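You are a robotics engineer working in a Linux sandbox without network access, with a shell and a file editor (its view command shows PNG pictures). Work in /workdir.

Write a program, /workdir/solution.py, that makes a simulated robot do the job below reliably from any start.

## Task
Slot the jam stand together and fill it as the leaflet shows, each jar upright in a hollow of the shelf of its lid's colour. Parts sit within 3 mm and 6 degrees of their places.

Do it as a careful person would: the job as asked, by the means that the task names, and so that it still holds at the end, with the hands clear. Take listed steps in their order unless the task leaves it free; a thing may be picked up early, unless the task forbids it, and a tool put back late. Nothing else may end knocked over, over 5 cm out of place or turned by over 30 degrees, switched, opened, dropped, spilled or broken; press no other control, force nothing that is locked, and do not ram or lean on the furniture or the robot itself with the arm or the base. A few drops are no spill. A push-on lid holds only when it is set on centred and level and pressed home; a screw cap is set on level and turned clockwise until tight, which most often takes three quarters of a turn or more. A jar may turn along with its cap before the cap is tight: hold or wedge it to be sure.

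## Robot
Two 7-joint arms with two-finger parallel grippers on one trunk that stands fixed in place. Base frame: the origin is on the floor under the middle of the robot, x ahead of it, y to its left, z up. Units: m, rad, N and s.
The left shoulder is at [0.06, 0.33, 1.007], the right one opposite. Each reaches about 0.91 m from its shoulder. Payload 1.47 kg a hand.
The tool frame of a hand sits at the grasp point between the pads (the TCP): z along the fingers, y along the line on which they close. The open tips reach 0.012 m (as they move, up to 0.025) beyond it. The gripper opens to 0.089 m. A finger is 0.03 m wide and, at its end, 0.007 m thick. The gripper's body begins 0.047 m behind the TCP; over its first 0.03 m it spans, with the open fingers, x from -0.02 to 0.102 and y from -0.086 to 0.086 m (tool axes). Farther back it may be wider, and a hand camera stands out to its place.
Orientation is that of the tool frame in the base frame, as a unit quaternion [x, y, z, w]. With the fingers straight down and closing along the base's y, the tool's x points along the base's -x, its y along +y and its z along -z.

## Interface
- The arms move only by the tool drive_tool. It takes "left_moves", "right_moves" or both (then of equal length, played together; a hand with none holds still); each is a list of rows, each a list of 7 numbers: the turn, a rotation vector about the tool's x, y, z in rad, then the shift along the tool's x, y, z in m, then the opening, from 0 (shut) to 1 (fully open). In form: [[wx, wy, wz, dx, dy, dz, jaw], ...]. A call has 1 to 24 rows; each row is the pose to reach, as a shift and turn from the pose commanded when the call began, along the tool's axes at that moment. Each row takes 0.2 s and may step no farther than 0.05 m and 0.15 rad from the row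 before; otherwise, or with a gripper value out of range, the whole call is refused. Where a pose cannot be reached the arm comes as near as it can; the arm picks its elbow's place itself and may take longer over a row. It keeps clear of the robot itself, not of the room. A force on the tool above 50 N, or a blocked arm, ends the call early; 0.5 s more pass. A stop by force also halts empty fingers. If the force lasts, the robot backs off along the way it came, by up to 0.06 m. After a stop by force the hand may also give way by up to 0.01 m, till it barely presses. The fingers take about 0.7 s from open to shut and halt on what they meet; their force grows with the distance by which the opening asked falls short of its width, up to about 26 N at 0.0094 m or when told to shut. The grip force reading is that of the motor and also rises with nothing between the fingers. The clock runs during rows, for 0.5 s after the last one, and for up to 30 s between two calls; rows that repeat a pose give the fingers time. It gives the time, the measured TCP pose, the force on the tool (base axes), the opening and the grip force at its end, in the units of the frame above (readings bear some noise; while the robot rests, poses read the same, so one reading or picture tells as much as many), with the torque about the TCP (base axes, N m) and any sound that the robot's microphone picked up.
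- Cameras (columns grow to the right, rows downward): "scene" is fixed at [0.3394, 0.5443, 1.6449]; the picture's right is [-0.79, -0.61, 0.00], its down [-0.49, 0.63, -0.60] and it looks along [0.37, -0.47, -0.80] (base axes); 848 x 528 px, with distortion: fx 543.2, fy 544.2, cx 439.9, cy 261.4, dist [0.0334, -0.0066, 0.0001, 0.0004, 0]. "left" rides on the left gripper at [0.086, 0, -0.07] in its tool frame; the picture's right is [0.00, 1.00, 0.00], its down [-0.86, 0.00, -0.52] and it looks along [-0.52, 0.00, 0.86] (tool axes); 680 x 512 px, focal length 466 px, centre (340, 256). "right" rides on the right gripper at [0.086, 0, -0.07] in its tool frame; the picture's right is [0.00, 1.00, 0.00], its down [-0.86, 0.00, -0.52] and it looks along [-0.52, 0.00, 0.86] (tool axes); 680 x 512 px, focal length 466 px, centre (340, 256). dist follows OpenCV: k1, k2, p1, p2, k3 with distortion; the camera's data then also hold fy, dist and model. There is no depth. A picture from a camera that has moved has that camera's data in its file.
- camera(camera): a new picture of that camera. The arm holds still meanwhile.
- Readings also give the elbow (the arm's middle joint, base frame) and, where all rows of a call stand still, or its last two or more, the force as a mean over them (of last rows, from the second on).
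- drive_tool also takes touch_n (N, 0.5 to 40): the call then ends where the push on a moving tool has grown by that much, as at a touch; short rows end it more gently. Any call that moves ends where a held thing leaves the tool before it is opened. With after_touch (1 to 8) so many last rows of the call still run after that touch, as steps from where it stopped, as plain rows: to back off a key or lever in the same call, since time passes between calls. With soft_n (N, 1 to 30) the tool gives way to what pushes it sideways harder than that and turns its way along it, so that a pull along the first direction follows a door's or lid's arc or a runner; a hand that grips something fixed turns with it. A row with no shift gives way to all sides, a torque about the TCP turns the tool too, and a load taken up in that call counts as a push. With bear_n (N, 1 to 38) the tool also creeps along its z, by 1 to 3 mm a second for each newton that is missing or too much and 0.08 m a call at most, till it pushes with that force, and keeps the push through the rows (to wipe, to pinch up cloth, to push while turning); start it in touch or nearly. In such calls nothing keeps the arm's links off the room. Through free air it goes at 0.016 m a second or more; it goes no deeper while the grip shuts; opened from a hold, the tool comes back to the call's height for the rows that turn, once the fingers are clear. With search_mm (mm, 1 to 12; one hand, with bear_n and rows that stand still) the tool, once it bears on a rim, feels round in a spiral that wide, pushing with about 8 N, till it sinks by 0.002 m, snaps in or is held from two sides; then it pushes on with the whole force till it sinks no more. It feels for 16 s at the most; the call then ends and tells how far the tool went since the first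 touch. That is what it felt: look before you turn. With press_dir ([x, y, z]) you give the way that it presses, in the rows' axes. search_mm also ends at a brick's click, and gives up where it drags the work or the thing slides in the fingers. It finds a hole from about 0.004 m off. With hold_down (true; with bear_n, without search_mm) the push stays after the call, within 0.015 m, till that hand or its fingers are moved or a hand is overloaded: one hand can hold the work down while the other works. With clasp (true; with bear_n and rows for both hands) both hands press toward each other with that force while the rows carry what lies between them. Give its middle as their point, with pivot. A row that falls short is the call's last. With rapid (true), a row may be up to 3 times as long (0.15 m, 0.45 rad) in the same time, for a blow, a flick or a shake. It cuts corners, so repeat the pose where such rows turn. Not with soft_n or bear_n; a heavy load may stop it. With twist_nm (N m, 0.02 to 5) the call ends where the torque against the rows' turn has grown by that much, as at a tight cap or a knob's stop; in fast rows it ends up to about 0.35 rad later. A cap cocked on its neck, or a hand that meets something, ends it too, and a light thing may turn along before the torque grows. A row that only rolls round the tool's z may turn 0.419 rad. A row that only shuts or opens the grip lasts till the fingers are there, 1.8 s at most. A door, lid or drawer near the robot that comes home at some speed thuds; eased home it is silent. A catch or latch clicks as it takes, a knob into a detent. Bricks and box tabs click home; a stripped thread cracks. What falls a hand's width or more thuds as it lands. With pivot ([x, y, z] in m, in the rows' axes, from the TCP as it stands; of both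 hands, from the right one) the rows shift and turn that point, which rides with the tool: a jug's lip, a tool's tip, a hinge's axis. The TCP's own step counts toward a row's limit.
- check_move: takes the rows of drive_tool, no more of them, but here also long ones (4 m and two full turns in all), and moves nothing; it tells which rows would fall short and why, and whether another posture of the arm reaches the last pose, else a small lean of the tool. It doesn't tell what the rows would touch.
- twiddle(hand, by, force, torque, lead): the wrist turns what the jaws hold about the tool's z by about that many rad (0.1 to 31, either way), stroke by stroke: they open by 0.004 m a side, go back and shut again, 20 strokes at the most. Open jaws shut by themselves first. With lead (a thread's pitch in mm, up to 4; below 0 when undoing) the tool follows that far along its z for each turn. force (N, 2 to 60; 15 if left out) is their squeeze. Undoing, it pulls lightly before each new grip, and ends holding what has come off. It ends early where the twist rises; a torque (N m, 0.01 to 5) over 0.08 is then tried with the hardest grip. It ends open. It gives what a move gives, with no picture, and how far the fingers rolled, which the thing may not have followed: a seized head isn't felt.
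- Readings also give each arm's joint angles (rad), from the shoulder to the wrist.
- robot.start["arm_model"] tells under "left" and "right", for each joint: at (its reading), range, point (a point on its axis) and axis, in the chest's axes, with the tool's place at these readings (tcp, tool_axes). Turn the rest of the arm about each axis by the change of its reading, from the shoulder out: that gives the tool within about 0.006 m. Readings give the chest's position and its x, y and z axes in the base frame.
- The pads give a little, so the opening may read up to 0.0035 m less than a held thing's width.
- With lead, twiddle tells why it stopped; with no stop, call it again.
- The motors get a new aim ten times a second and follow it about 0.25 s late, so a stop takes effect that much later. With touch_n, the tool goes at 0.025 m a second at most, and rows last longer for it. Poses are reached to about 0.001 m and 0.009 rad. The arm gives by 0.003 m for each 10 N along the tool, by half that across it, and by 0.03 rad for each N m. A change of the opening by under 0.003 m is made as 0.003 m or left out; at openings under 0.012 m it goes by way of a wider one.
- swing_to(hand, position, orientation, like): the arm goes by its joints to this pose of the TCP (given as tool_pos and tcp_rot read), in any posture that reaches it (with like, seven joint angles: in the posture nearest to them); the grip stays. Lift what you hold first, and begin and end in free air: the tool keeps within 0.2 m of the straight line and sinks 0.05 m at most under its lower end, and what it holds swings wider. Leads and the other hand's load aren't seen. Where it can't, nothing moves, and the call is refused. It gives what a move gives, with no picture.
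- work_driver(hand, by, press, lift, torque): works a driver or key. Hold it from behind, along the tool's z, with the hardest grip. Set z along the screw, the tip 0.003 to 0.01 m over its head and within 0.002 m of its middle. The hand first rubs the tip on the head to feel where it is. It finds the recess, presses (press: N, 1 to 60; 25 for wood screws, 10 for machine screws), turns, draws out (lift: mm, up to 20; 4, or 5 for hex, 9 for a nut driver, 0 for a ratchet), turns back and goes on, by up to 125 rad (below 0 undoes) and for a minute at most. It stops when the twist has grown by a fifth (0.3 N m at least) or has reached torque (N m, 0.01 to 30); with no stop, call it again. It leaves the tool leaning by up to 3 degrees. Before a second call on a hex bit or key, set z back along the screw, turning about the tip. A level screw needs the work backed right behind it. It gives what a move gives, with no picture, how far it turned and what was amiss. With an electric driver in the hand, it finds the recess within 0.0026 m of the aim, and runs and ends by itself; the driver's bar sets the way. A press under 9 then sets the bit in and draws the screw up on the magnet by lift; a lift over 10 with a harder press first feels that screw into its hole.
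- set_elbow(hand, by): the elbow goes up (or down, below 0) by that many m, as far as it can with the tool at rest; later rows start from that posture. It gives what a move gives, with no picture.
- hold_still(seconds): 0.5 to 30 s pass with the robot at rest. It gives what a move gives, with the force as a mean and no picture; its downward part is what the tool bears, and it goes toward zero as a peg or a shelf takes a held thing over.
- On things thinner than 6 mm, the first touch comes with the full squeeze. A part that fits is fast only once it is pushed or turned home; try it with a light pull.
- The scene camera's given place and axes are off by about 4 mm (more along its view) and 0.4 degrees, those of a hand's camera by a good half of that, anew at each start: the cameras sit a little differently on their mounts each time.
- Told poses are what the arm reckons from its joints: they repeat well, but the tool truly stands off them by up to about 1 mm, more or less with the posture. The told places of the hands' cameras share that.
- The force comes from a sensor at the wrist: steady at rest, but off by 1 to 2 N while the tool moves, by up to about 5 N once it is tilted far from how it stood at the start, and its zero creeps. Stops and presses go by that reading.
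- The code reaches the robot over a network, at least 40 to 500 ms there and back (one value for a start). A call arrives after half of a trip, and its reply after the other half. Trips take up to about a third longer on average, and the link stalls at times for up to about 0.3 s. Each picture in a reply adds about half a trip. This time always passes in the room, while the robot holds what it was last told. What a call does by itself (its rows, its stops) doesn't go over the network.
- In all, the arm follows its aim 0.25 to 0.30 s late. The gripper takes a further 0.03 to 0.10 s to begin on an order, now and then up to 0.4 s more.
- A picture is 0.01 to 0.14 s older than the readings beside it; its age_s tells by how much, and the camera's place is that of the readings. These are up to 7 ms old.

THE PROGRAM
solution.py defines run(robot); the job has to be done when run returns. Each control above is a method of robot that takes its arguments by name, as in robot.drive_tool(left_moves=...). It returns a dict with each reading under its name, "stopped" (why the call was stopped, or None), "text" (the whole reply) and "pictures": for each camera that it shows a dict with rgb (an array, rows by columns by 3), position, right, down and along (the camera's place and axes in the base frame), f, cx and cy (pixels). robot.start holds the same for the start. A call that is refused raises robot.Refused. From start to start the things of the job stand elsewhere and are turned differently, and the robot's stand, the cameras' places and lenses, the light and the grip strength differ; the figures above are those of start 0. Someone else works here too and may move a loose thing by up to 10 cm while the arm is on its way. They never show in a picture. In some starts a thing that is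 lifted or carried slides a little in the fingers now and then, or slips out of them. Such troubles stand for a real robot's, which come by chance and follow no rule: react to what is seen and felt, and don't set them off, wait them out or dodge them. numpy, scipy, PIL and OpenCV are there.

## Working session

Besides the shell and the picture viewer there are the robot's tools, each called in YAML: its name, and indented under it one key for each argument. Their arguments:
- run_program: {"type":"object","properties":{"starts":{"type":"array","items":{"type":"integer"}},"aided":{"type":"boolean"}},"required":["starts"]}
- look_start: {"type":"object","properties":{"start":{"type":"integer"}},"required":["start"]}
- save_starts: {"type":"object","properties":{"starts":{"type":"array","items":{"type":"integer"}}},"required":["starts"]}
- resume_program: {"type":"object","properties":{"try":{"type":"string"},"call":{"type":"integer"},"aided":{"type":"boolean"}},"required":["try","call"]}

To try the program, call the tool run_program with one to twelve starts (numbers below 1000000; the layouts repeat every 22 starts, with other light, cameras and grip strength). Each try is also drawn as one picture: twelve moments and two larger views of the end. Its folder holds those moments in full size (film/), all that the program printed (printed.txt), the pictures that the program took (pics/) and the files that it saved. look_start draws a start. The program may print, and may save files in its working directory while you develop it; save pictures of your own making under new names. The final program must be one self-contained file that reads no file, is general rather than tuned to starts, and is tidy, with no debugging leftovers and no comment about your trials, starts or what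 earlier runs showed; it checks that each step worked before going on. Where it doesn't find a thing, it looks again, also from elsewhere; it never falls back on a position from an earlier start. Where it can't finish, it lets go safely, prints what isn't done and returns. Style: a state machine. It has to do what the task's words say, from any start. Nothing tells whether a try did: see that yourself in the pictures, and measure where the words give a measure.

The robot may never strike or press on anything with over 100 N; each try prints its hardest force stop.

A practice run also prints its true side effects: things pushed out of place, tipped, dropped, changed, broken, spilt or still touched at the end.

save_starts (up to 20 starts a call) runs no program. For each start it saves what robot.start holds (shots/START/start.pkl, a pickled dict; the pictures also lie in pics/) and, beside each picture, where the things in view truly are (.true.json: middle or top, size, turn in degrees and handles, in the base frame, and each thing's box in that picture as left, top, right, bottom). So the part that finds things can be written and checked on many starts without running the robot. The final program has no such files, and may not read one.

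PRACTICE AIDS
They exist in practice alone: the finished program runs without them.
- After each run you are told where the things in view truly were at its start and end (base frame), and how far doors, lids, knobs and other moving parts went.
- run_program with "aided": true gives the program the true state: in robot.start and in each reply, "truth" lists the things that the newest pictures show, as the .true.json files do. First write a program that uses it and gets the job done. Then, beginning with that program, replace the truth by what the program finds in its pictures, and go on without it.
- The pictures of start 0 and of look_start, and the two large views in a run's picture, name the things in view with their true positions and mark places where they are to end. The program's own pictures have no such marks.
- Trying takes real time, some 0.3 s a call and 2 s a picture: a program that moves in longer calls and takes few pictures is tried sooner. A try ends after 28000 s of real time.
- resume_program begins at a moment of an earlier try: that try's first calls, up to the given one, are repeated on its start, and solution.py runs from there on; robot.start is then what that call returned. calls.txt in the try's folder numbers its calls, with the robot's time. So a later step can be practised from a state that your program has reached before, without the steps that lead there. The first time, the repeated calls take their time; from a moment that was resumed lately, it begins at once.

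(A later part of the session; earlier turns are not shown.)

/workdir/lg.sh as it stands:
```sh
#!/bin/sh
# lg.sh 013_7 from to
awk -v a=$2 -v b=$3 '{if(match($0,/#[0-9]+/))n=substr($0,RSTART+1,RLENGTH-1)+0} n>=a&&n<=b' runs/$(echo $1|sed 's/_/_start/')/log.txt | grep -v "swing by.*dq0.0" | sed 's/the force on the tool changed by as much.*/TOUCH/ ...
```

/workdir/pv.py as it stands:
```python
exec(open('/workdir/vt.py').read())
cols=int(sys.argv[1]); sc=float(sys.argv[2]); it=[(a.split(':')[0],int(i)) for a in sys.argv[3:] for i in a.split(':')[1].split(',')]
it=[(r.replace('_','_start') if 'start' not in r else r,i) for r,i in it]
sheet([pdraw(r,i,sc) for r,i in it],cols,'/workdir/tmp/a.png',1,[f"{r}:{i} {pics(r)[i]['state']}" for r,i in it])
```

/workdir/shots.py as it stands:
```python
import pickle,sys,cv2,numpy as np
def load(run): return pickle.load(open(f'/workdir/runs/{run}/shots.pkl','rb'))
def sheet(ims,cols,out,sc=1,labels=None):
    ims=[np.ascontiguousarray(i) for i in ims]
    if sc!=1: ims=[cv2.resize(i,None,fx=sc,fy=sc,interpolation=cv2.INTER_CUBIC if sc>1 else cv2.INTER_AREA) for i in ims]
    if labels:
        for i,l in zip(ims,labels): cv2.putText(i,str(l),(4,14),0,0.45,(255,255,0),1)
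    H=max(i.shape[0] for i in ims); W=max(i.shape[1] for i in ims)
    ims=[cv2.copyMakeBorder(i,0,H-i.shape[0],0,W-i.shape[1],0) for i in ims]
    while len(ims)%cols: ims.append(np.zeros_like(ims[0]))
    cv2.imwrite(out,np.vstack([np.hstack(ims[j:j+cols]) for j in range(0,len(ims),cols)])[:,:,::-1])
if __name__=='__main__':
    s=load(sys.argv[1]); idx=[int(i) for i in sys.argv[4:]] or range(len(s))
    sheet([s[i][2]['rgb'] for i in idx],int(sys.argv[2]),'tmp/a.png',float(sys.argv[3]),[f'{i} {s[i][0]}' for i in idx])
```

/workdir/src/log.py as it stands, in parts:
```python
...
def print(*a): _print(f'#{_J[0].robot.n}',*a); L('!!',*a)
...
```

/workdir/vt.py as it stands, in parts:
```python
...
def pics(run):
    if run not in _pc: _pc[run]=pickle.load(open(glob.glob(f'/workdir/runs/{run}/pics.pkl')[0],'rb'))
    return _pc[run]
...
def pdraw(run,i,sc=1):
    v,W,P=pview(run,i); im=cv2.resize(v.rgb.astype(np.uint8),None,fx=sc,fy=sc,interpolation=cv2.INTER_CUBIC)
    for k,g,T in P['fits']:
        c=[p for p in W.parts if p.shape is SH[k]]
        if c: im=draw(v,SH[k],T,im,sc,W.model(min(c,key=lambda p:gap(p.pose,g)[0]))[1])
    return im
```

View /workdir/runs/014_start1/film.png

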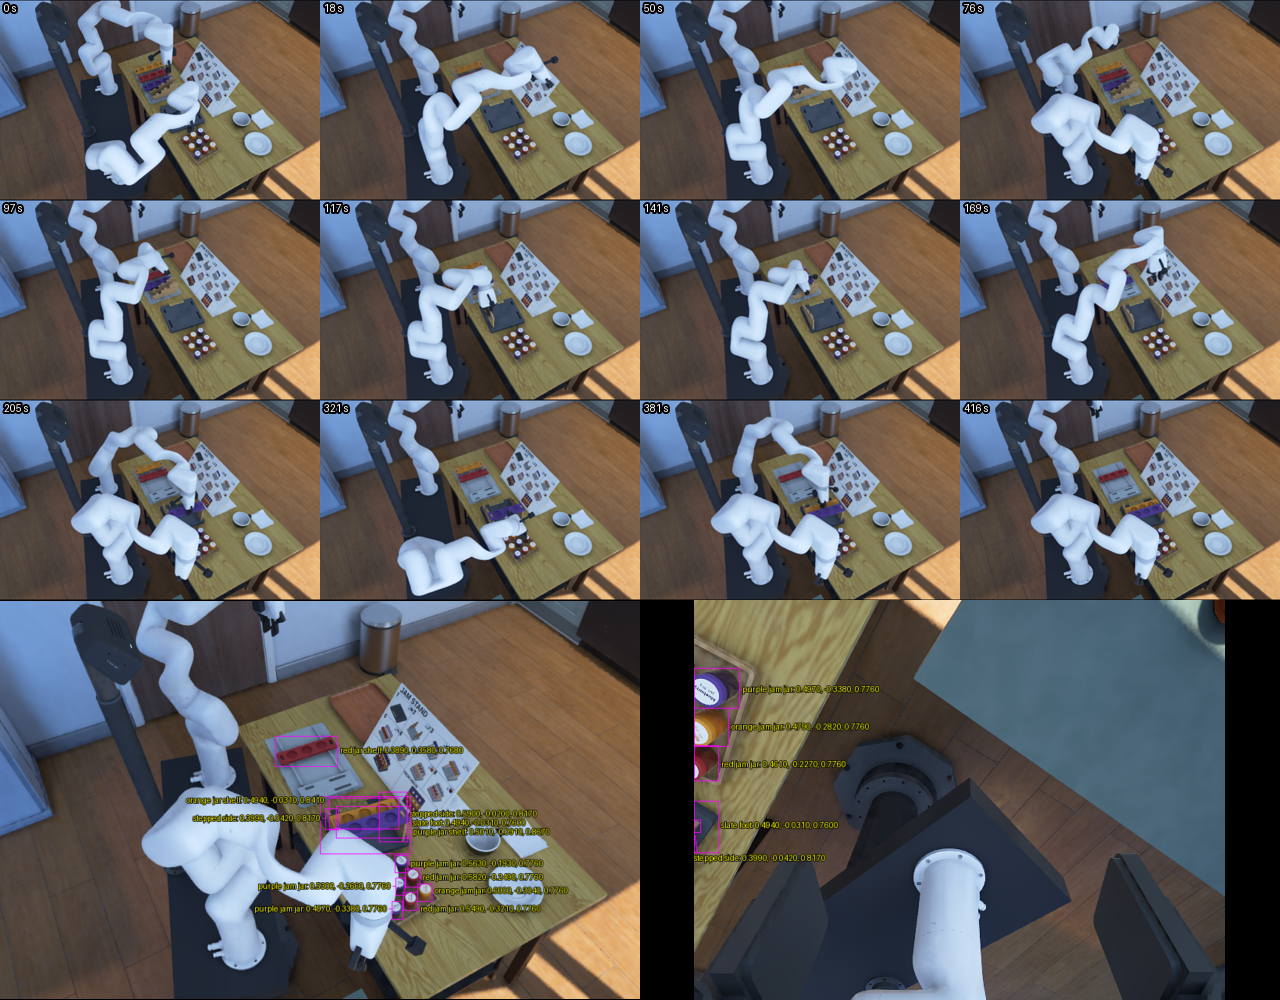

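```bash
cd /workdir && grep -n "found\|forget\|^SEEK\|^INSPECT\|^SURVEY\|^PLAN" runs/014_start1/log.txt | head -30; grep -c found runs/014_*/log.txt;  grep "found\|forget" runs/014_start{2,3,5,7,9,11}/log.txt
```

```text
1:SURVEY #0 t0
36:PLAN #33 t76
80:PLAN #61 t128
121:PLAN #87 t166
168:INSPECT #116 t215
196:     forget red shelf [703.0 -547.3 773.0]
208:SEEK #128 t239
234:SEEK #136 t287
241:     found red shelf at[388.4 -361.0 797.1] z[-95.0 -25.0 -18.8]
267:PLAN #143 t330
315:INSPECT #173 t386
352:PLAN #185 t406
runs/014_start1/log.txt:1
runs/014_start11/log.txt:2
runs/014_start2/log.txt:0
runs/014_start3/log.txt:0
runs/014_start5/log.txt:1
runs/014_start7/log.txt:0
runs/014_start8/log.txt:6
runs/014_start9/log.txt:1
runs/014_start5/log.txt:     forget side [706.3 43.7 768.4]
runs/014_start5/log.txt:     found side at[707.0 44.0 767.7] z[-0.2 0.2 100.0]
runs/014_start9/log.txt:     forget red shelf [665.2 -29.9 837.1]
runs/014_start9/log.txt:     found red shelf at[665.8 -37.5 815.8] z[30.2 -1.8 -95.3]
runs/014_start11/log.txt:     forget red shelf [589.9 -199.1 837.4]
runs/014_start11/log.txt:     found red shelf at[592.4 -199.7 826.0] z[3.5 1.3 99.9]
runs/014_start11/log.txt:     forget red shelf [592.7 -199.7 846.4]
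runs/014_start11/log.txt:     found red shelf at[594.4 -199.2 816.3] z[-4.5 -3.3 -99.8]
```

```bash
cd /workdir && python3 - <<'E'
exec(open('/workdir/vt.py').read())
for r in('014_start1','014_start9','014_start11','014_start8'):
    print(r,[(i,p['n'],p['state'][:3]) for i,p in enumerate(pics(r)) if p['state'] in('seek',) or r[-2:]=='t1' and p['state']=='survey'][:24])
E
python3 pv.py 3 1 014_1:0,1,5,34,35,36
```

```text
014_start1 [(0, 7, 'sur'), (1, 10, 'sur'), (2, 13, 'sur'), (3, 15, 'sur'), (4, 17, 'sur'), (5, 23, 'sur'), (6, 26, 'sur'), (7, 29, 'sur'), (8, 31, 'sur'), (9, 33, 'sur'), (31, 130, 'see'), (32, 132, 'see'), (33, 136, 'see'), (34, 139, 'see'), (35, 141, 'see'), (36, 143, 'see')]
014_start9 [(44, 193, 'see'), (45, 195, 'see'), (46, 199, 'see')]
014_start11 [(56, 232, 'see'), (57, 236, 'see'), (58, 238, 'see'), (62, 254, 'see'), (63, 258, 'see'), (64, 260, 'see')]
014_start8 [(16, 67, 'see'), (17, 69, 'see'), (18, 73, 'see'), (19, 79, 'see'), (20, 81, 'see'), (21, 83, 'see'), (22, 89, 'see'), (23, 91, 'see'), (24, 93, 'see'), (25, 97, 'see'), (26, 99, 'see'), (27, 101, 'see'), (28, 107, 'see'), (29, 109, 'see'), (30, 111, 'see'), (31, 117, 'see'), (32, 119, 'see'), (33, 123, 'see'), (34, 129, 'see'), (35, 131, 'see'), (36, 133, 'see'), (37, 139, 'see'), (38, 141, 'see'), (39, 145, 'see')]
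```

View /workdir/tmp/a.png

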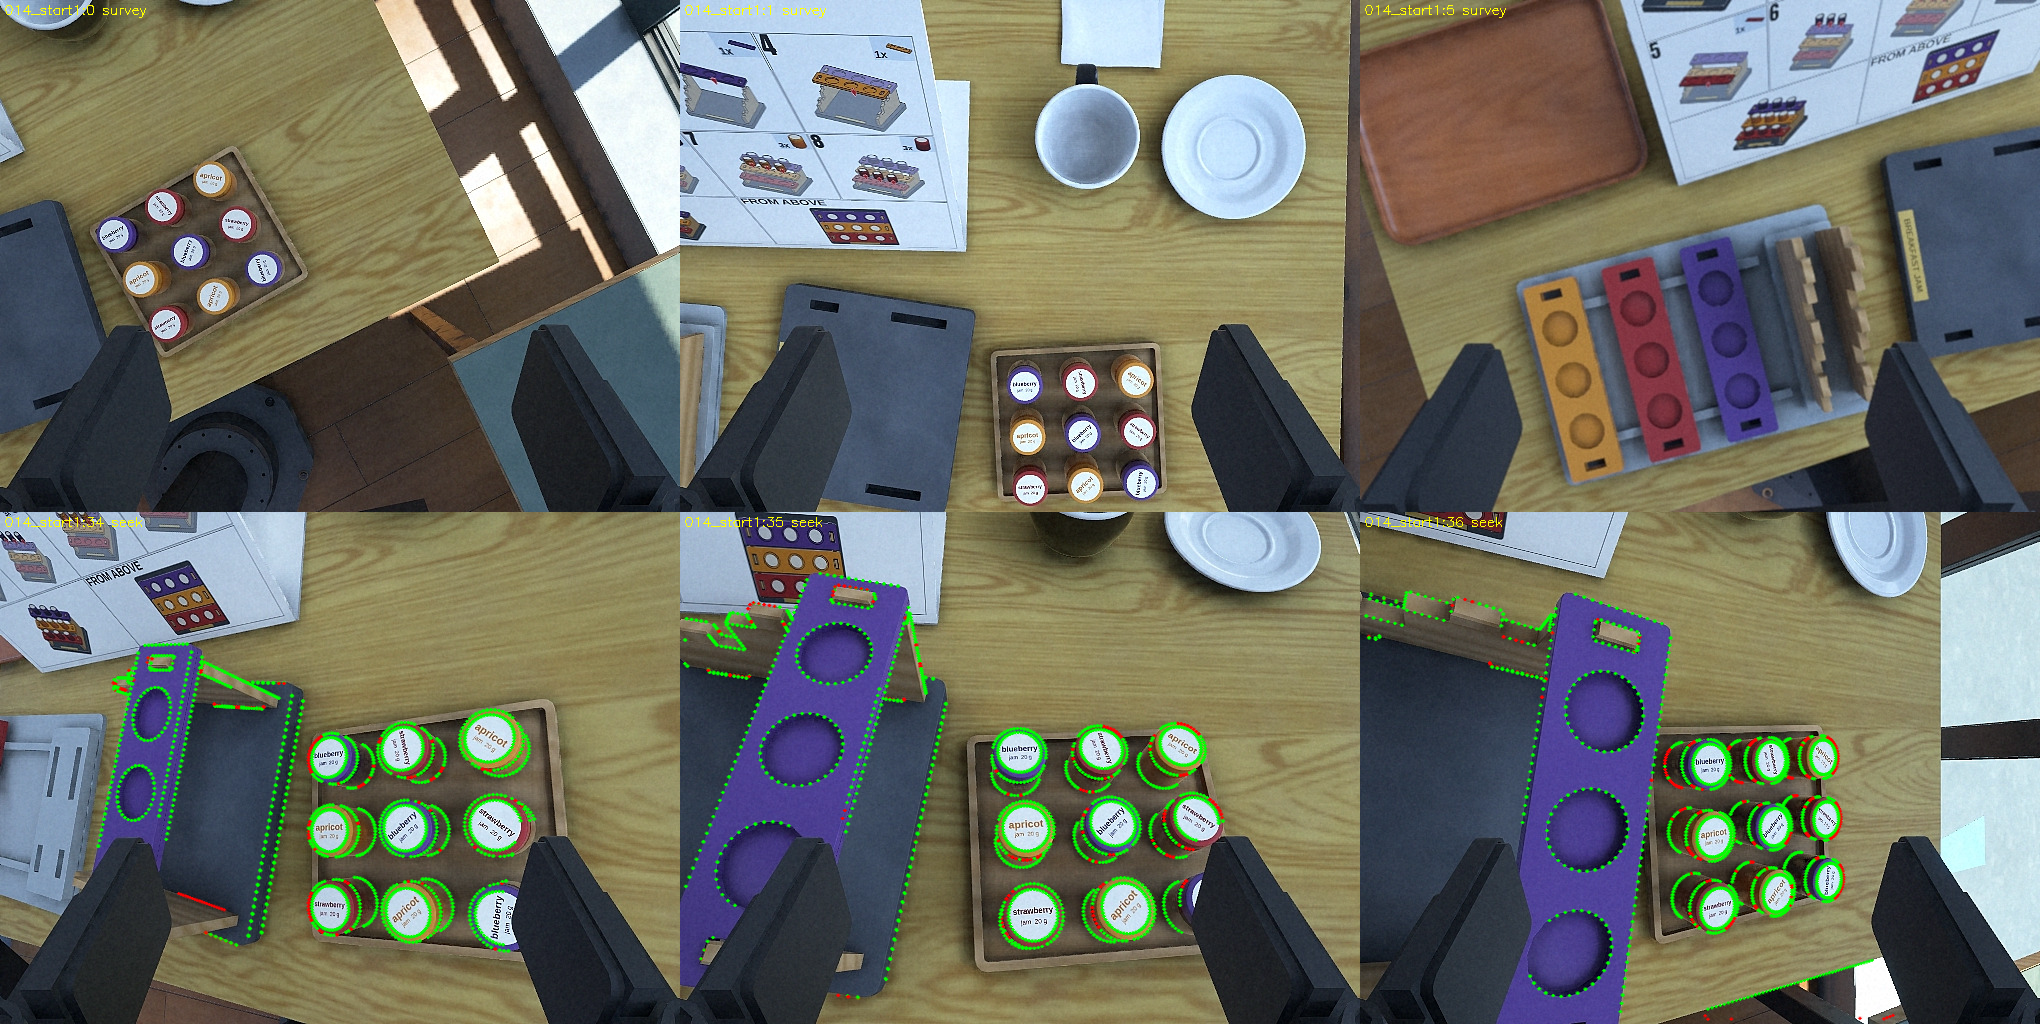

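```bash
cd /workdir && grep -h "==" runs/014_start9/log.txt runs/014_start11/log.txt| cut -c1-200; ./lg.sh 014_9 139 152 | grep -v "^  #.*pic"; ./lg.sh 014_9 172 188;  python3 pv.py 3 1 014_9:41,42,43,44,45,46
```

```text
  == side left cost 0.9 lean 30 at[-0.0 -33.2 47.3] w9 from[724.6 185.8 767.6] to[718.2 -132.3 770.0] 
  == side left cost 0.5 lean 15 at[-0.0 3.7 48.9] w9 from[729.5 140.6 768.1] to[733.6 60.0 769.9] 
  == purple shelf left cost 0.8 lean 45 at[-0.0 -0.5 16.5] w79 from[719.2 265.7 773.0] to[786.8 -41.7 872.8] 
  == orange shelf left cost 0.7 lean 30 at[0.0 2.1 15.9] w79 from[708.2 441.2 772.8] to[727.4 -37.4 844.3] 
  == red shelf left cost 0.7 lean 30 at[0.0 2.1 15.9] w79 from[714.5 354.0 772.5] to[666.4 -32.5 816.0] 
  == side left cost 0.7 lean 30 at[-0.0 26.8 75.3] w9 from[654.7 -84.2 768.5] to[477.9 -217.6 770.0] 
  == side right cost 0.5 lean 15 at[-0.0 3.7 48.9] w9 from[658.0 -39.6 767.8] to[652.2 -295.6 769.4] 
  == purple shelf right cost 0.4 lean 20 at[-3.3 0.0 16.5] w58 from[663.8 40.4 773.0] to[539.0 -313.8 873.2] 
  == orange shelf left cost 1.6 lean 0 at[0.0 0.0 12.6] w58 from[676.5 216.2 772.7] to[663.8 40.4 773.0] RELAY
  == orange shelf right cost 0.7 lean 30 at[0.0 2.1 15.9] w79 from[664.3 40.5 773.2] to[564.9 -257.8 844.5] 
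  == red shelf right cost 0.8 lean 30 at[0.0 2.1 15.9] w79 from[670.4 128.8 772.3] to[589.4 -201.5 815.8] 
  == red shelf right cost 0.7 lean 30 at[-0.0 -2.1 15.9] w79 from[592.4 -199.8 826.0] to[590.0 -202.1 814.8] 
     fit shelf n102 s0.95 d[-2.0 2.4 1.2 -0.0 -0.6 -0.0]
     fit stand n299 s0.86 d[0.2 0.4 -0.1 -0.5 -1.6 0.8]
     fit side n33 s0.87 d[-0.1 0.3 -0.6 0.5 -0.1 -0.1]
     fit side n32 s0.81 d[-0.1 -0.4 0.9 -0.7 -0.0 -0.1]
  #141 t293 l n6  at[727.7 -37.1 886.0] err[-0.4 -0.1 -0.3] F[0.2 -0.1 -1.2] w78.0  
SEAT #141 t293
  #142 t294 l n1 T4 at[727.7 -37.0 876.5] home[-0.4 0.0 17.2] F[0.3 0.0 -1.3] w78.0  
     fit shelf n102 s0.93 d[1.4 1.0 -0.4 -0.2 0.4 0.7]
  #144 t296 l n1  at[727.9 -36.9 876.0] home[0.1 0.2 17.4] F[0.3 0.1 -1.2] w78.0  
  #145 t298 l n1 T3 at[728.2 -37.1 868.5] home[0.4 0.0 9.9] F[0.2 -0.2 -2.4] w78.0  TOUCH
  #146 t300 l n1 T8 at[728.4 -37.7 861.6] home[0.6 -0.6 3.0] F[1.2 0.3 -0.3] w77.7  TOUCH
  #147 t302 l n1 T14 at[728.9 -37.5 860.5] home[1.1 -0.4 1.9] F[0.9 0.3 -0.4] w77.7  TOUCH
RELEASE #147 t302
  #148 t304 l n2  at[727.4 -37.3 860.6] home[-0.4 -0.2 2.0] F[0.3 0.0 -0.8] w85.8  
  #149 t305 l n1  at[727.7 -37.5 880.6] home[-0.1 -0.4 22.0] F[0.1 0.1 -0.8] w85.8  
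  #150 t307 l n4  at[727.7 -37.1 970.5] home[-0.1 0.0 111.9] F[0.3 0.0 -0.3] w85.8  
CHECK #150 t307
  #151 t309 l n5  at[727.6 -37.2 970.1] err[-0.2 -0.1 -0.4] F[0.2 0.1 -0.7] w85.8  
  #172 pic 40 left
     fit shelf n213 s0.93 d[0.7 -0.2 -1.6 -1.5 -0.5 0.3]
  #173 t358 l n9  at[713.2 355.4 810.8] err[0.3 -0.2 0.0] F[0.1 0.1 -0.2] w85.8  [0.4 0.9 -0.5 1.2 -0.1 1.1 1.8]
  #174 pic 41 left
     fit shelf n184 s0.94 d[0.3 -0.3 -0.1 -0.1 0.0 0.2]
GRASP #174 t358
  #175 t361 l n2 T3 at[713.4 355.9 785.9] err[0.6 0.3 2.2] F[0.3 0.3 0.4] w86.1  TOUCH
  #176 t362 l n1  at[713.0 355.9 788.8] err[0.2 0.3 0.1] F[0.0 0.2 -0.3] w85.8  
  #177 t364 l n2  at[713.1 355.6 789.1] err[0.3 0.0 0.4] F[-0.6 0.1 -0.1] w78.0  
  #178 pic 42 left
     fit shelf n102 s0.92 d[0.1 -0.1 -0.1 -0.0 0.2 0.2]
  #179 t366 l n1  at[712.9 355.5 808.8] err[0.1 -0.1 0.1] F[-0.1 0.2 -1.1] w78.0  
CARRY #179 t366
  #181 t376 l n38  at[668.3 -33.0 892.2] err[0.1 0.0 0.3] F[0.0 0.2 -1.0] w78.0  [0.6 0.6 -0.1 1.6 -0.4 0.5 0.8]
  #183 pic 43 left
     fit shelf n102 s0.93 d[-19.4 -0.1 -0.1 -0.2 -1.1 -0.9]
     fit stand n451 s0.86 d[-0.6 -0.0 0.1 -0.6 -1.4 0.7]
     fit side n44 s0.72 d[-0.5 0.1 0.1 0.3 1.5 -0.0]
     fit side n48 s0.76 d[0.0 -0.2 0.1 -0.5 -0.2 -0.1]
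  #184 t380 l n6  at[667.9 -32.7 860.3] err[-0.4 -0.2 0.7] F[0.2 0.1 0.2] w77.7  
SEAT #184 t380
  #185 t381 l n1 T4 at[667.8 -30.7 854.0] home[-0.5 1.8 21.4] F[-4.6 4.5 4.9] w65.1  TOUCH
!! SEAT: the part left the fingers
RECOVER #185 t381
  #186 t383 l n2  at[668.3 -31.9 853.3] err[0.0 0.6 -0.7] F[0.1 0.0 -0.4] w0.0  
  #187 t385 l n3  at[667.8 -32.1 933.6] err[-0.5 0.4 -0.4] F[0.0 0.3 -0.8] w0.0  
     forget red shelf [665.2 -29.9 837.1]
SEEK #187 t385
  #188 t387 l n6  at[668.3 -32.2 1099.3] err[0.0 0.3 -0.7] F[0.2 0.2 -0.4] w0.0  
```

View /workdir/tmp/a.png

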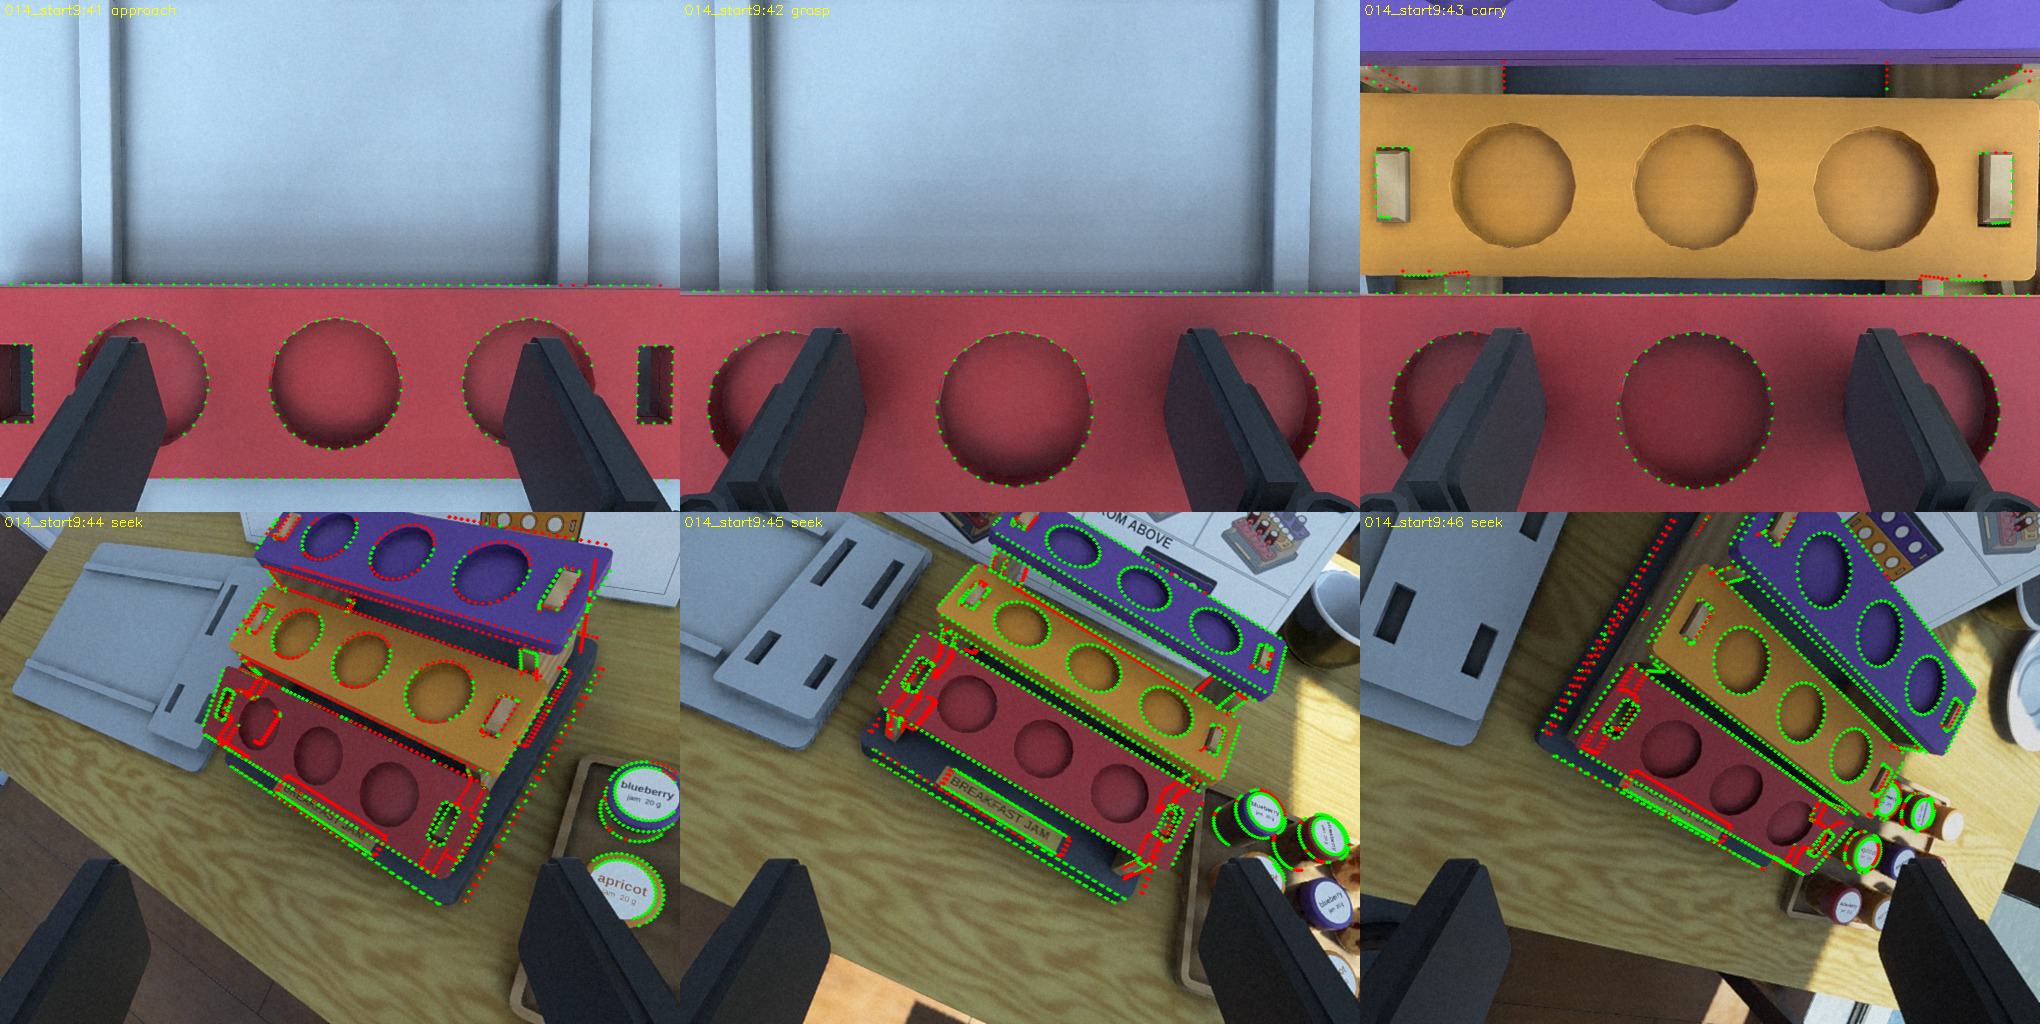

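```bash
cd /workdir && ./lg.sh 014_11 216 251 | grep -v "fit jar" | cut -c1-130;  python3 pv.py 3 1 014_11:53,54,55,57,60,61
```

```text
  #216 t433 r n46  at[588.5 -203.2 891.8] err[0.1 0.1 0.6] F[0.0 -0.7 -0.5] w78.0  [1.0 0.9 -1.0 1.4 0.3 1.5 2.1]
  #218 pic 53 right
     fit shelf n102 s0.97 d[-4.5 2.9 0.5 0.2 -0.1 -0.1]
     fit stand n441 s0.89 d[-0.3 0.3 -0.1 -0.1 -0.1 0.5]
     fit side n47 s0.85 d[-0.0 0.0 -0.1 0.0 -0.0 0.0]
     fit side n52 s0.66 d[0.0 0.0 -0.3 0.1 0.1 0.0]
  #219 t437 r n6  at[588.7 -203.3 858.8] err[-0.1 0.1 0.2] F[0.1 -0.7 0.3] w78.0  
SEAT #219 t437
  #220 t438 r n1 T4 at[588.7 -203.8 849.8] home[-0.1 -0.4 18.2] F[0.0 -0.8 -0.1] w78.0  
  #221 pic 54 right
     fit shelf n102 s0.58 d[5.6 1.7 -6.3 -0.2 0.3 0.7]
     fit shelf n139 s0.81 d[78.5 0.7 -0.4 -0.2 0.3 1.1]
  #222 t440 r n1  at[588.4 -203.5 847.6] home[0.1 0.6 17.2] F[0.2 -0.6 0.1] w78.0  
  #223 t441 r n1 T3 at[588.3 -205.0 843.3] home[0.0 -0.9 12.9] F[-0.1 -1.3 -1.9] w78.0  TOUCH
  #224 t442 r n1  at[588.3 -205.0 847.0] home[0.0 -0.9 16.6] F[-0.3 -2.6 -2.0] w77.5  
  #225 t443 r n1 T4 at[587.8 -204.8 848.7] home[-0.5 -0.7 18.3] F[-0.3 -3.3 -1.7] w77.5  
  #226 pic 55 right
     fit shelf n93 s0.62 d[-5.0 4.0 3.3 -0.3 -0.2 -0.6]
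     fit shelf n82 s0.75 d[-146.2 -3.8 -3.7 0.0 -1.3 -4.3]
  #227 t447 r n1  at[589.1 -200.4 856.4] home[0.3 2.3 21.3] F[0.0 -1.2 0.1] w0.0  the held thing left the tool; the command 
!! SEAT: the part left the fingers
RECOVER #227 t447
  #228 t448 r n2  at[589.0 -200.8 856.3] err[0.2 2.0 4.3] F[0.2 -0.7 0.3] w0.0  
  #229 t449 r n3  at[589.4 -200.9 936.4] err[0.6 1.9 4.4] F[-0.1 -1.4 1.2] w0.0  
     forget red shelf [589.9 -199.1 837.4]
SEEK #229 t449
  #231 t457 r n31  at[483.6 -310.8 990.4] err[-0.1 1.6 3.7] F[0.5 -0.5 0.8] w88.7  [2.4 0.1 -2.9 2.6 -1.6 -0.9 1.2]
  #232 pic 56 right
  #233 t459 r n4  at[483.7 -310.6 1103.8] err[0.0 1.8 3.8] F[0.5 -0.7 1.1] w88.7  
  #234 t464 r swing by[-35.2 150.5 -4.0] dq2.7 off0.6 
  #235 t466 r n10  at[447.5 -159.0 985.2] err[-0.7 0.5 0.1] F[0.2 -0.7 0.7] w88.7  [0.2 -0.5 0.3 2.7 -1.5 0.3 1.5]
  #236 pic 57 right
  #237 t471 r n14  at[588.6 -80.1 1010.1] err[-0.0 0.1 0.5] F[0.1 -0.8 0.7] w88.7  [0.4 0.3 0.2 1.7 -0.6 1.2 0.5]
  #238 pic 58 right
     found red shelf at[592.4 -199.7 826.0] z[3.5 1.3 99.9]
     fit stand n2276 s0.87 d[-0.6 1.6 1.0 -0.7 0.1 0.0]
     fit foot n298 s0.69 d[-0.2 -0.0 -1.1 1.0 -0.2 0.1]
     fit shelf n790 s0.91 d[3.0 0.8 -2.8 0.1 0.1 0.1]
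     fit shelf n722 s0.94 d[-0.9 -1.8 0.9 0.1 0.0 -0.0]
     fit side n222 s0.82 d[0.8 -3.3 1.8 0.5 0.2 -0.5]
     fit side n232 s0.84 d[3.3 -5.3 -4.6 -0.1 0.4 -1.0]
     fit shelf n799 s0.94 d[0.1 -0.1 -0.0 -0.0 -0.0 -0.0]
     fit foot n294 s0.69 d[-0.1 -0.0 -0.8 0.9 -0.1 -0.0]
     fit shelf n790 s0.92 d[0.6 0.3 0.1 -0.0 0.0 0.0]
     fit shelf n736 s0.93 d[-0.4 -0.2 0.1 0.0 0.0 -0.0]
     fit side n223 s0.82 d[1.5 -0.3 0.4 0.1 0.1 0.1]
     fit side n233 s0.85 d[0.7 -5.5 -2.7 0.5 0.1 0.0]
     fit shelf n799 s0.94 d[-1.9 -0.2 -0.1 -0.0 0.0 0.0]
PLAN #238 t471
  == red shelf right cost 0.7 lean 30 at[-0.0 -2.1 15.9] w79 from[592.4 -199.8 826.0] to[590.0 -202.1 814.8] 
APPROACH #238 t471
  #240 t485 r n27  at[594.3 -202.2 952.7] err[-0.3 0.6 0.7] F[0.1 -0.7 0.5] w86.0  [0.5 0.7 -0.1 1.2 -0.3 1.7 2.4]
  #242 pic 59 right
     fit shelf n206 s0.94 d[-0.3 0.1 -0.1 0.1 0.1 0.4]
  #243 t489 r n9  at[592.4 -201.7 864.3] err[-0.3 -0.0 -0.1] F[0.2 -0.7 0.0] w86.0  [0.5 0.7 -0.1 1.3 -0.3 1.5 2.4]
  #244 pic 60 right
     fit shelf n181 s0.89 d[-0.1 0.2 -0.0 -0.0 0.1 0.2]
GRASP #244 t489
  #245 t492 r n2 T3 at[592.5 -201.2 839.2] err[0.5 0.1 1.7] F[-0.6 -0.9 1.6] w86.0  TOUCH
  #246 t493 r n1  at[592.1 -201.5 842.0] err[0.0 -0.2 0.1] F[0.2 -1.1 0.2] w86.0  
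  #247 t494 r n2  at[592.0 -201.2 842.3] err[-0.1 0.1 0.4] F[0.0 -1.0 0.7] w78.0  
  #248 pic 61 right
     fit shelf n102 s0.91 d[-0.1 0.1 0.1 -0.1 -0.1 0.1]
  #249 t497 r n1  at[592.3 -201.2 862.0] err[0.2 0.1 0.1] F[0.0 -0.9 1.2] w0.0  the held thing left the tool; the command 
!! GRASP: the part left the fingers
RECOVER #249 t497
  #250 t498 r n2  at[592.3 -201.1 861.8] err[0.2 0.2 -0.1] F[0.2 -0.8 0.5] w0.0  
  #251 t499 r n3  at[592.5 -201.6 942.1] err[0.4 -0.3 0.2] F[-0.2 -0.8 0.2] w0.0  
     forget red shelf [592.7 -199.7 846.4]
SEEK #251 t499
```

View /workdir/tmp/a.png

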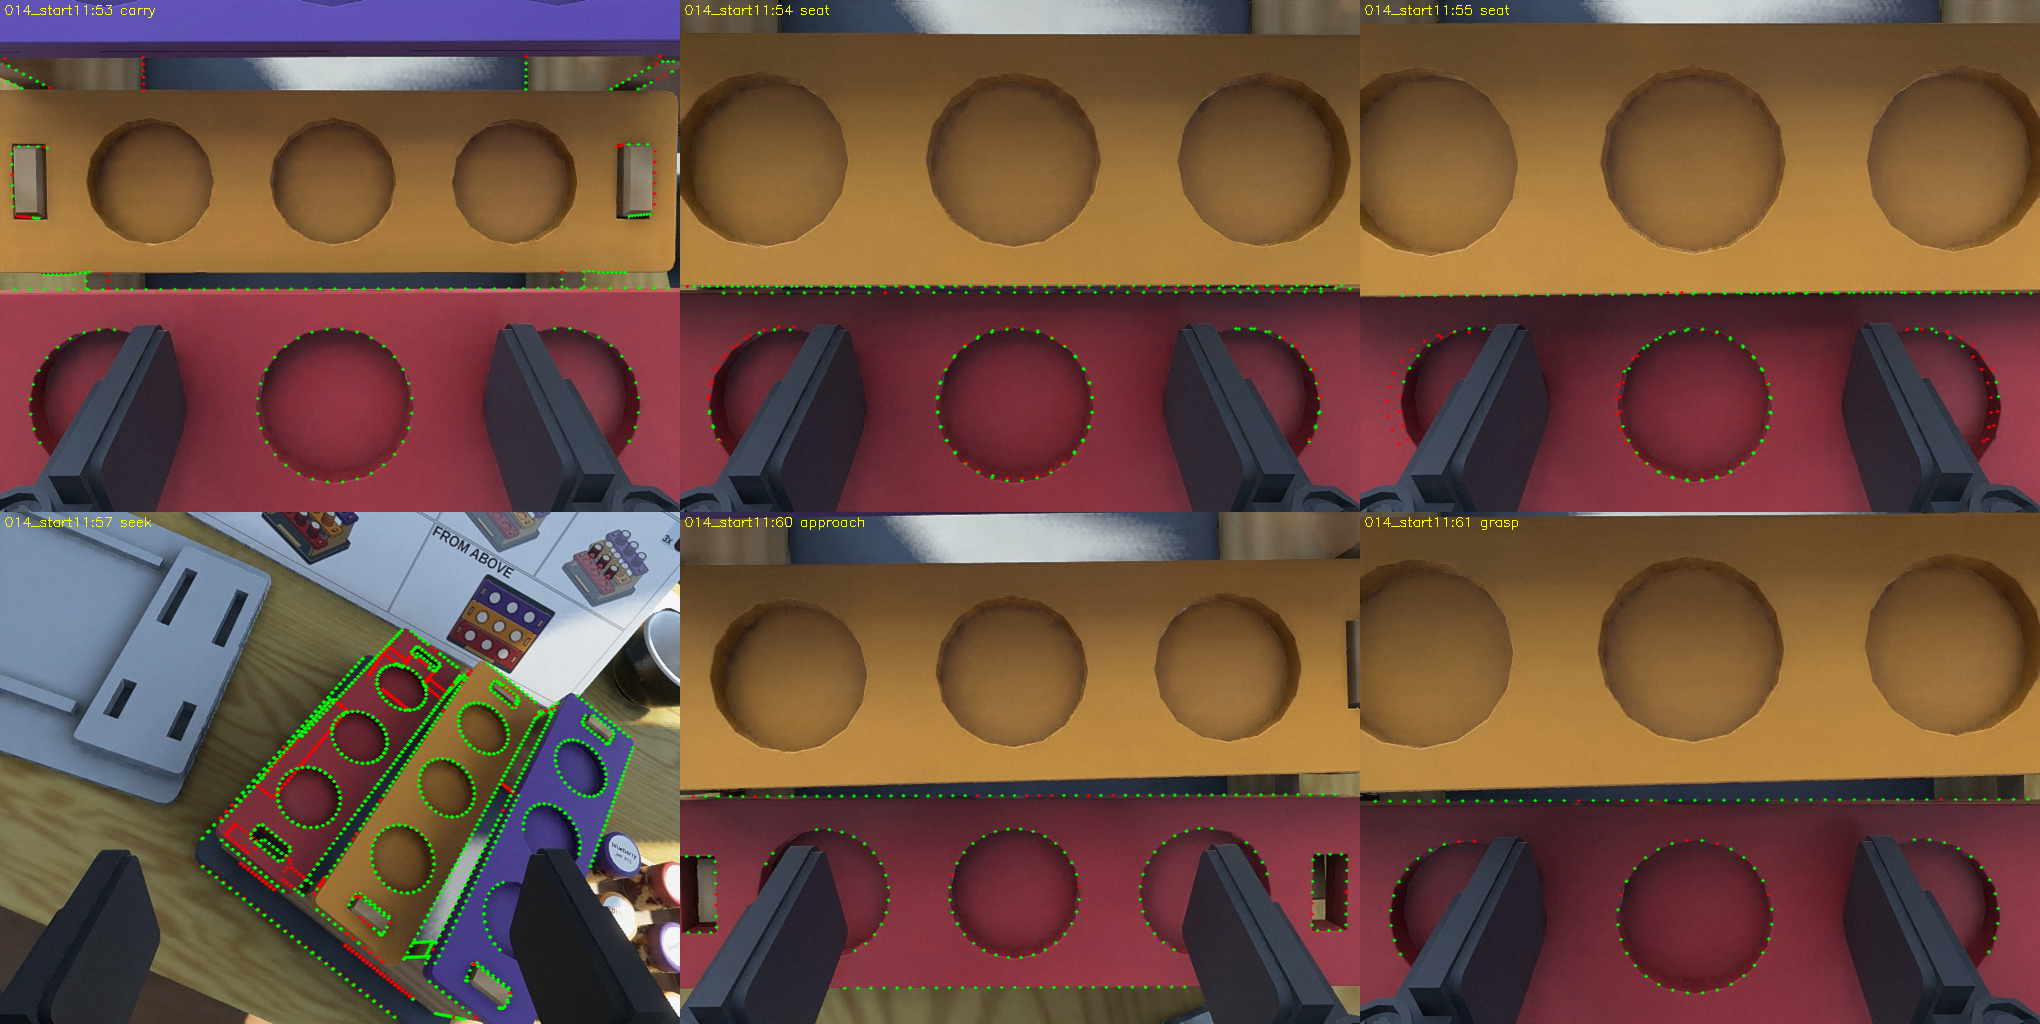

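```bash
cd /workdir && cat > tmp/y2.py <<'E'
exec(open('/workdir/vt.py').read())
ims=[]
for r,i in(('014_start9',41),('014_start9',42),('014_start9',43),('014_start11',52),('014_start11',53),('014_start11',54)):
    im=pdraw(r,i,4); ims.append(im[4*270:4*345,4*260:4*420])
sheet(ims,3,'/workdir/tmp/a.png',1,list('abcdef'))
E
python3 tmp/y2.py
```

```text
(no output)
```

View /workdir/tmp/a.png

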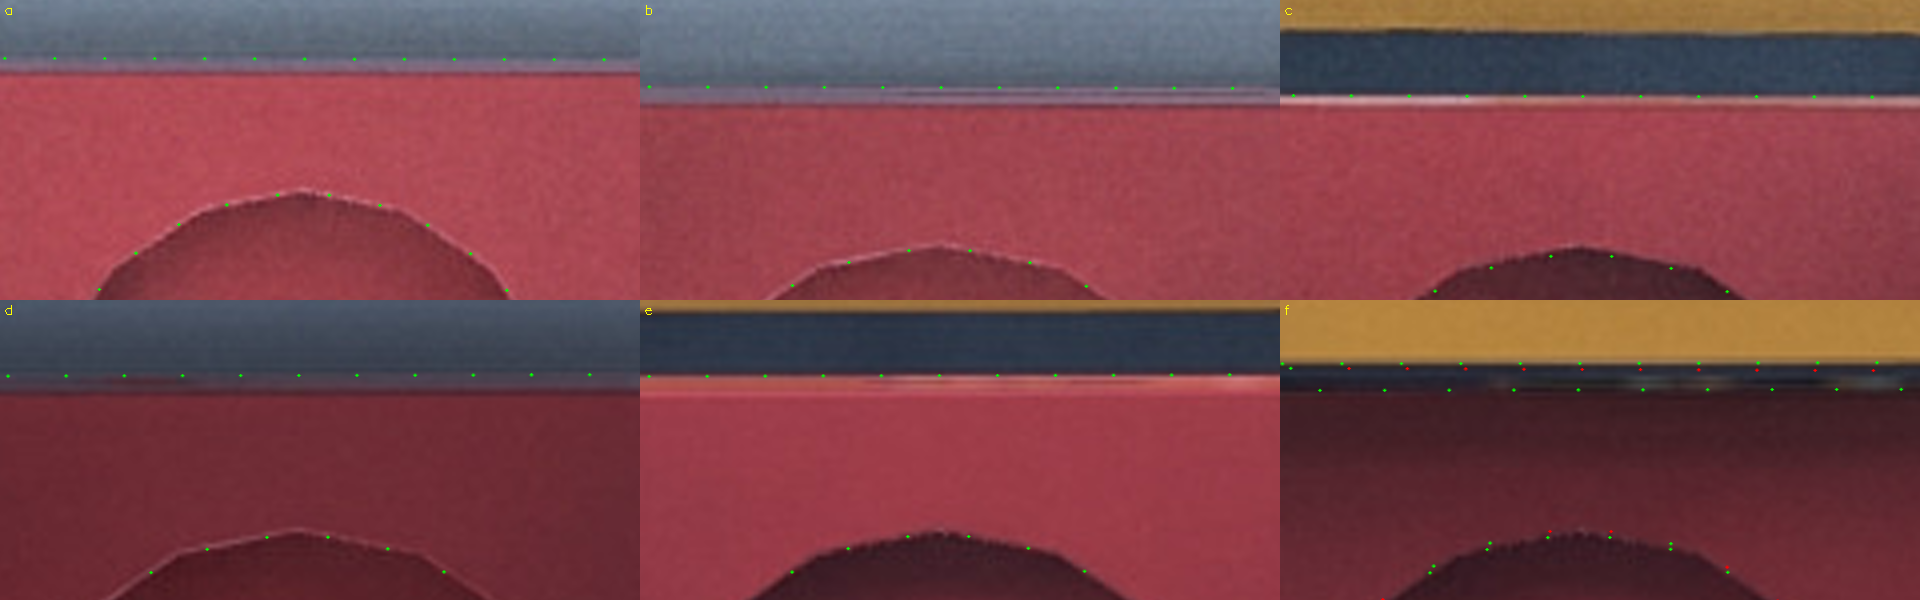

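```bash
cd /workdir
./lg.sh 014_8 33 75 | cut -c1-150; grep "found\|forget" runs/014_start8/log.txt; python3 pv.py 3 1 014_8:13,14,15,16,17,18
```

```text
  #33 pic 9 left
  mounts ['[-1.9 -0.2 1.1 -0.9 0.9 -2.1]', '[0.2 3.8 -0.6 -0.9 -0.2 -1.3]']
PLAN #33 t75
  == side left cost 1.5 lean 30 at[-12.3 0.0 90.2] w22 from[614.0 173.2 767.7] to[739.1 -20.2 770.0] 
APPROACH #33 t75
  #35 t90 l n29  at[613.0 185.7 967.4] err[-0.1 0.1 -0.4] F[0.1 -0.1 0.9] w30.0  [-0.6 0.4 0.8 1.8 0.3 1.0 -1.5]
  #37 pic 10 left
     fit side n131 s0.79 d[0.0 1.5 0.6 -0.4 0.1 -0.1]
  #38 t93 l n7  at[613.3 185.2 917.3] err[0.1 -0.6 -0.5] F[0.2 -0.1 0.8] w30.0  
  #39 pic 11 left
     fit side n185 s0.78 d[-0.2 0.8 -0.5 -0.1 -0.1 0.1]
GRASP #39 t93
  #40 t96 l n2 T3 at[613.2 186.0 857.5] err[0.1 0.2 -0.3] F[0.3 -0.1 0.7] w30.0  
  #41 t98 l n2  at[613.2 186.0 857.7] err[0.1 0.2 -0.1] F[0.2 -0.2 0.9] w22.0  
  #42 pic 12 left
     fit side n187 s0.84 d[-0.2 0.9 0.5 0.0 0.5 -0.1]
  #43 t100 l n1  at[613.1 185.4 877.6] err[0.0 -0.4 -0.2] F[0.1 0.0 -0.2] w22.0  
CARRY #43 t100
  #45 t109 l n38  at[727.5 -24.2 920.3] err[0.3 0.1 0.2] F[-0.9 -0.1 -0.1] w22.0  [0.6 0.8 -0.0 1.1 -0.5 0.9 1.1]
  #47 pic 13 left
     fit side n220 s0.86 d[-0.9 -0.4 -0.3 0.1 0.0 0.1]
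     fit foot n100 s0.98 d[-0.0 0.2 3.5 -0.1 3.1 -0.3]
  #48 t112 l n6  at[726.4 -21.5 883.6] err[0.3 -0.2 -0.2] F[-0.7 -0.2 -0.3] w22.0  
SEAT #48 t112
  #49 t113 l n1 T4 at[726.2 -21.4 874.3] home[0.1 -0.1 14.5] F[-0.8 -0.1 -0.4] w22.0  
  #50 pic 14 left
     fit side n220 s0.89 d[-0.3 -0.4 0.3 0.3 0.0 -0.0]
  #51 t114 l n1  at[726.4 -21.3 874.5] home[0.6 0.1 14.7] F[-0.8 -0.2 -0.3] w22.0  
  #52 t116 l n1 T3 at[726.1 -20.9 864.6] home[0.3 0.5 4.8] F[0.0 0.2 -2.0] w22.0  TOUCH
  #53 t118 l n1 T8 at[726.9 -21.0 859.2] home[1.1 0.4 -0.6] F[-0.3 0.6 0.6] w22.0  TOUCH
RELEASE #53 t118
  #54 t119 l n2  at[725.5 -21.5 859.2] home[-0.3 -0.1 -0.6] F[-0.6 -0.2 0.5] w30.5  
  #55 t120 l n1  at[726.1 -21.8 878.5] home[0.3 -0.4 18.7] F[-0.7 -0.3 0.2] w30.5  
  #56 t122 l n4  at[725.4 -21.4 968.7] home[-0.4 -0.0 108.9] F[-0.5 -0.3 0.0] w30.5  
CHECK #56 t122
  #57 t123 l n5  at[725.7 -21.2 969.0] err[-0.1 0.2 -0.2] F[-0.6 -0.2 0.5] w30.5  
  #59 pic 15 left
     fit foot n103 s0.64 d[-0.0 0.1 -0.3 0.6 -0.0 -0.2]
!! CHECK: the stand is not where it was
RECOVER #59 t124
  #60 t126 l n2  at[725.7 -21.2 969.0] err[-0.1 0.2 -0.2] F[-0.6 -0.3 0.5] w30.5  
  #61 t127 l n3  at[721.1 -19.1 1048.9] err[-0.3 -0.1 -0.3] F[-0.9 -0.1 0.8] w30.5  
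     forget side [738.0 -17.0 769.7]
SEEK #61 t127
  #62 t128 l n2  at[703.5 -9.5 1099.6] err[-0.2 0.2 -0.4] F[-0.5 -0.3 0.3] w30.5  
  #63 t131 l swing by[-374.5 589.7 50.8] dq1.4 off0.0 
  #64 t132 l n5  at[330.1 579.8 1150.0] err[0.1 -0.2 0.0] F[-0.1 0.0 -0.3] w30.5  
  #65 t134 r swing by[391.9 422.3 -51.2] dq0.8 off0.2 
  #66 t137 r n10  at[722.6 -160.1 994.5] err[0.1 -0.6 -0.7] F[-1.3 0.2 -0.6] w88.7  [-0.2 0.4 0.4 1.7 0.8 0.6 -0.8]
  #67 pic 16 right
  #68 t141 r n14  at[593.7 -66.1 981.4] err[-0.6 1.0 -0.1] F[-1.4 0.9 -0.6] w88.7  [-0.3 0.3 1.0 2.3 0.8 -0.6 -0.8]
  #69 pic 17 right
  #70 t143 r n4  at[593.9 -66.9 1100.8] err[-0.4 0.2 0.8] F[-1.4 0.6 -0.7] w88.7  
  #71 t147 r swing by[52.3 150.3 -0.7] dq2.5 off0.2 
  #72 t150 r n10  at[645.5 82.9 999.9] err[-0.4 -0.3 0.0] F[-1.0 0.6 -0.3] w88.7  [1.1 0.6 -0.5 1.4 -0.5 0.8 0.4]
  #73 pic 18 right
     fit foot n798 s0.64 d[-0.9 -0.1 -0.7 0.7 -0.6 0.2]
     fit foot n799 s0.64 d[-0.7 -0.1 0.0 -0.0 0.0 0.0]
     fit side n455 s0.82 d[-4.0 -10.0 -2.9 0.2 -0.3 0.0]
     fit shelf n319 s0.96 d[-0.6 0.0 -1.2 0.9 0.2 -0.1]
     fit shelf n283 s0.94 d[0.1 -0.4 -0.9 -0.9 0.0 0.1]
     fit shelf n290 s0.94 d[-2.4 0.6 0.5 1.0 0.2 -0.1]
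     fit foot n799 s0.69 d[-0.5 0.1 0.3 -0.1 -0.0 -0.2]
     fit side n454 s0.82 d[1.7 0.3 0.5 -0.1 0.2 -0.0]
     fit shelf n319 s0.96 d[0.1 -0.0 -0.2 0.0 -0.0 0.0]
     fit shelf n282 s0.94 d[0.3 -0.5 1.2 0.0 -0.0 -0.0]
     fit shelf n290 s0.94 d[-0.3 0.4 0.7 0.0 0.0 -0.0]
SEEK #73 t150
  #74 t173 r n4  at[645.6 83.2 1099.8] err[-0.3 0.0 -0.2] F[-0.9 0.8 -0.4] w88.7  
  #75 t176 r swing by[-315.6 -663.2 50.4] dq1.8 off0.0 
     forget side [738.0 -17.0 769.7]
     forget side [737.5 -16.3 781.7]
     found side at[450.5 619.9 832.6] z[-30.5 65.3 69.4]
     forget side [450.5 619.9 832.6]
     found side at[454.3 626.2 830.4] z[-30.4 66.0 68.7]
  #364 REFUSED swing_to it found no way there; nothing moved
     forget side [454.3 626.2 830.4]
     found side at[533.9 351.2 863.6] z[11.2 -83.2 -54.3]
     forget side [533.9 351.2 863.6]
     found side at[514.5 747.2 814.6] z[-35.7 60.4 71.3]
  #446 REFUSED swing_to it found no way there; nothing moved
     forget side [514.5 747.2 814.6]
```

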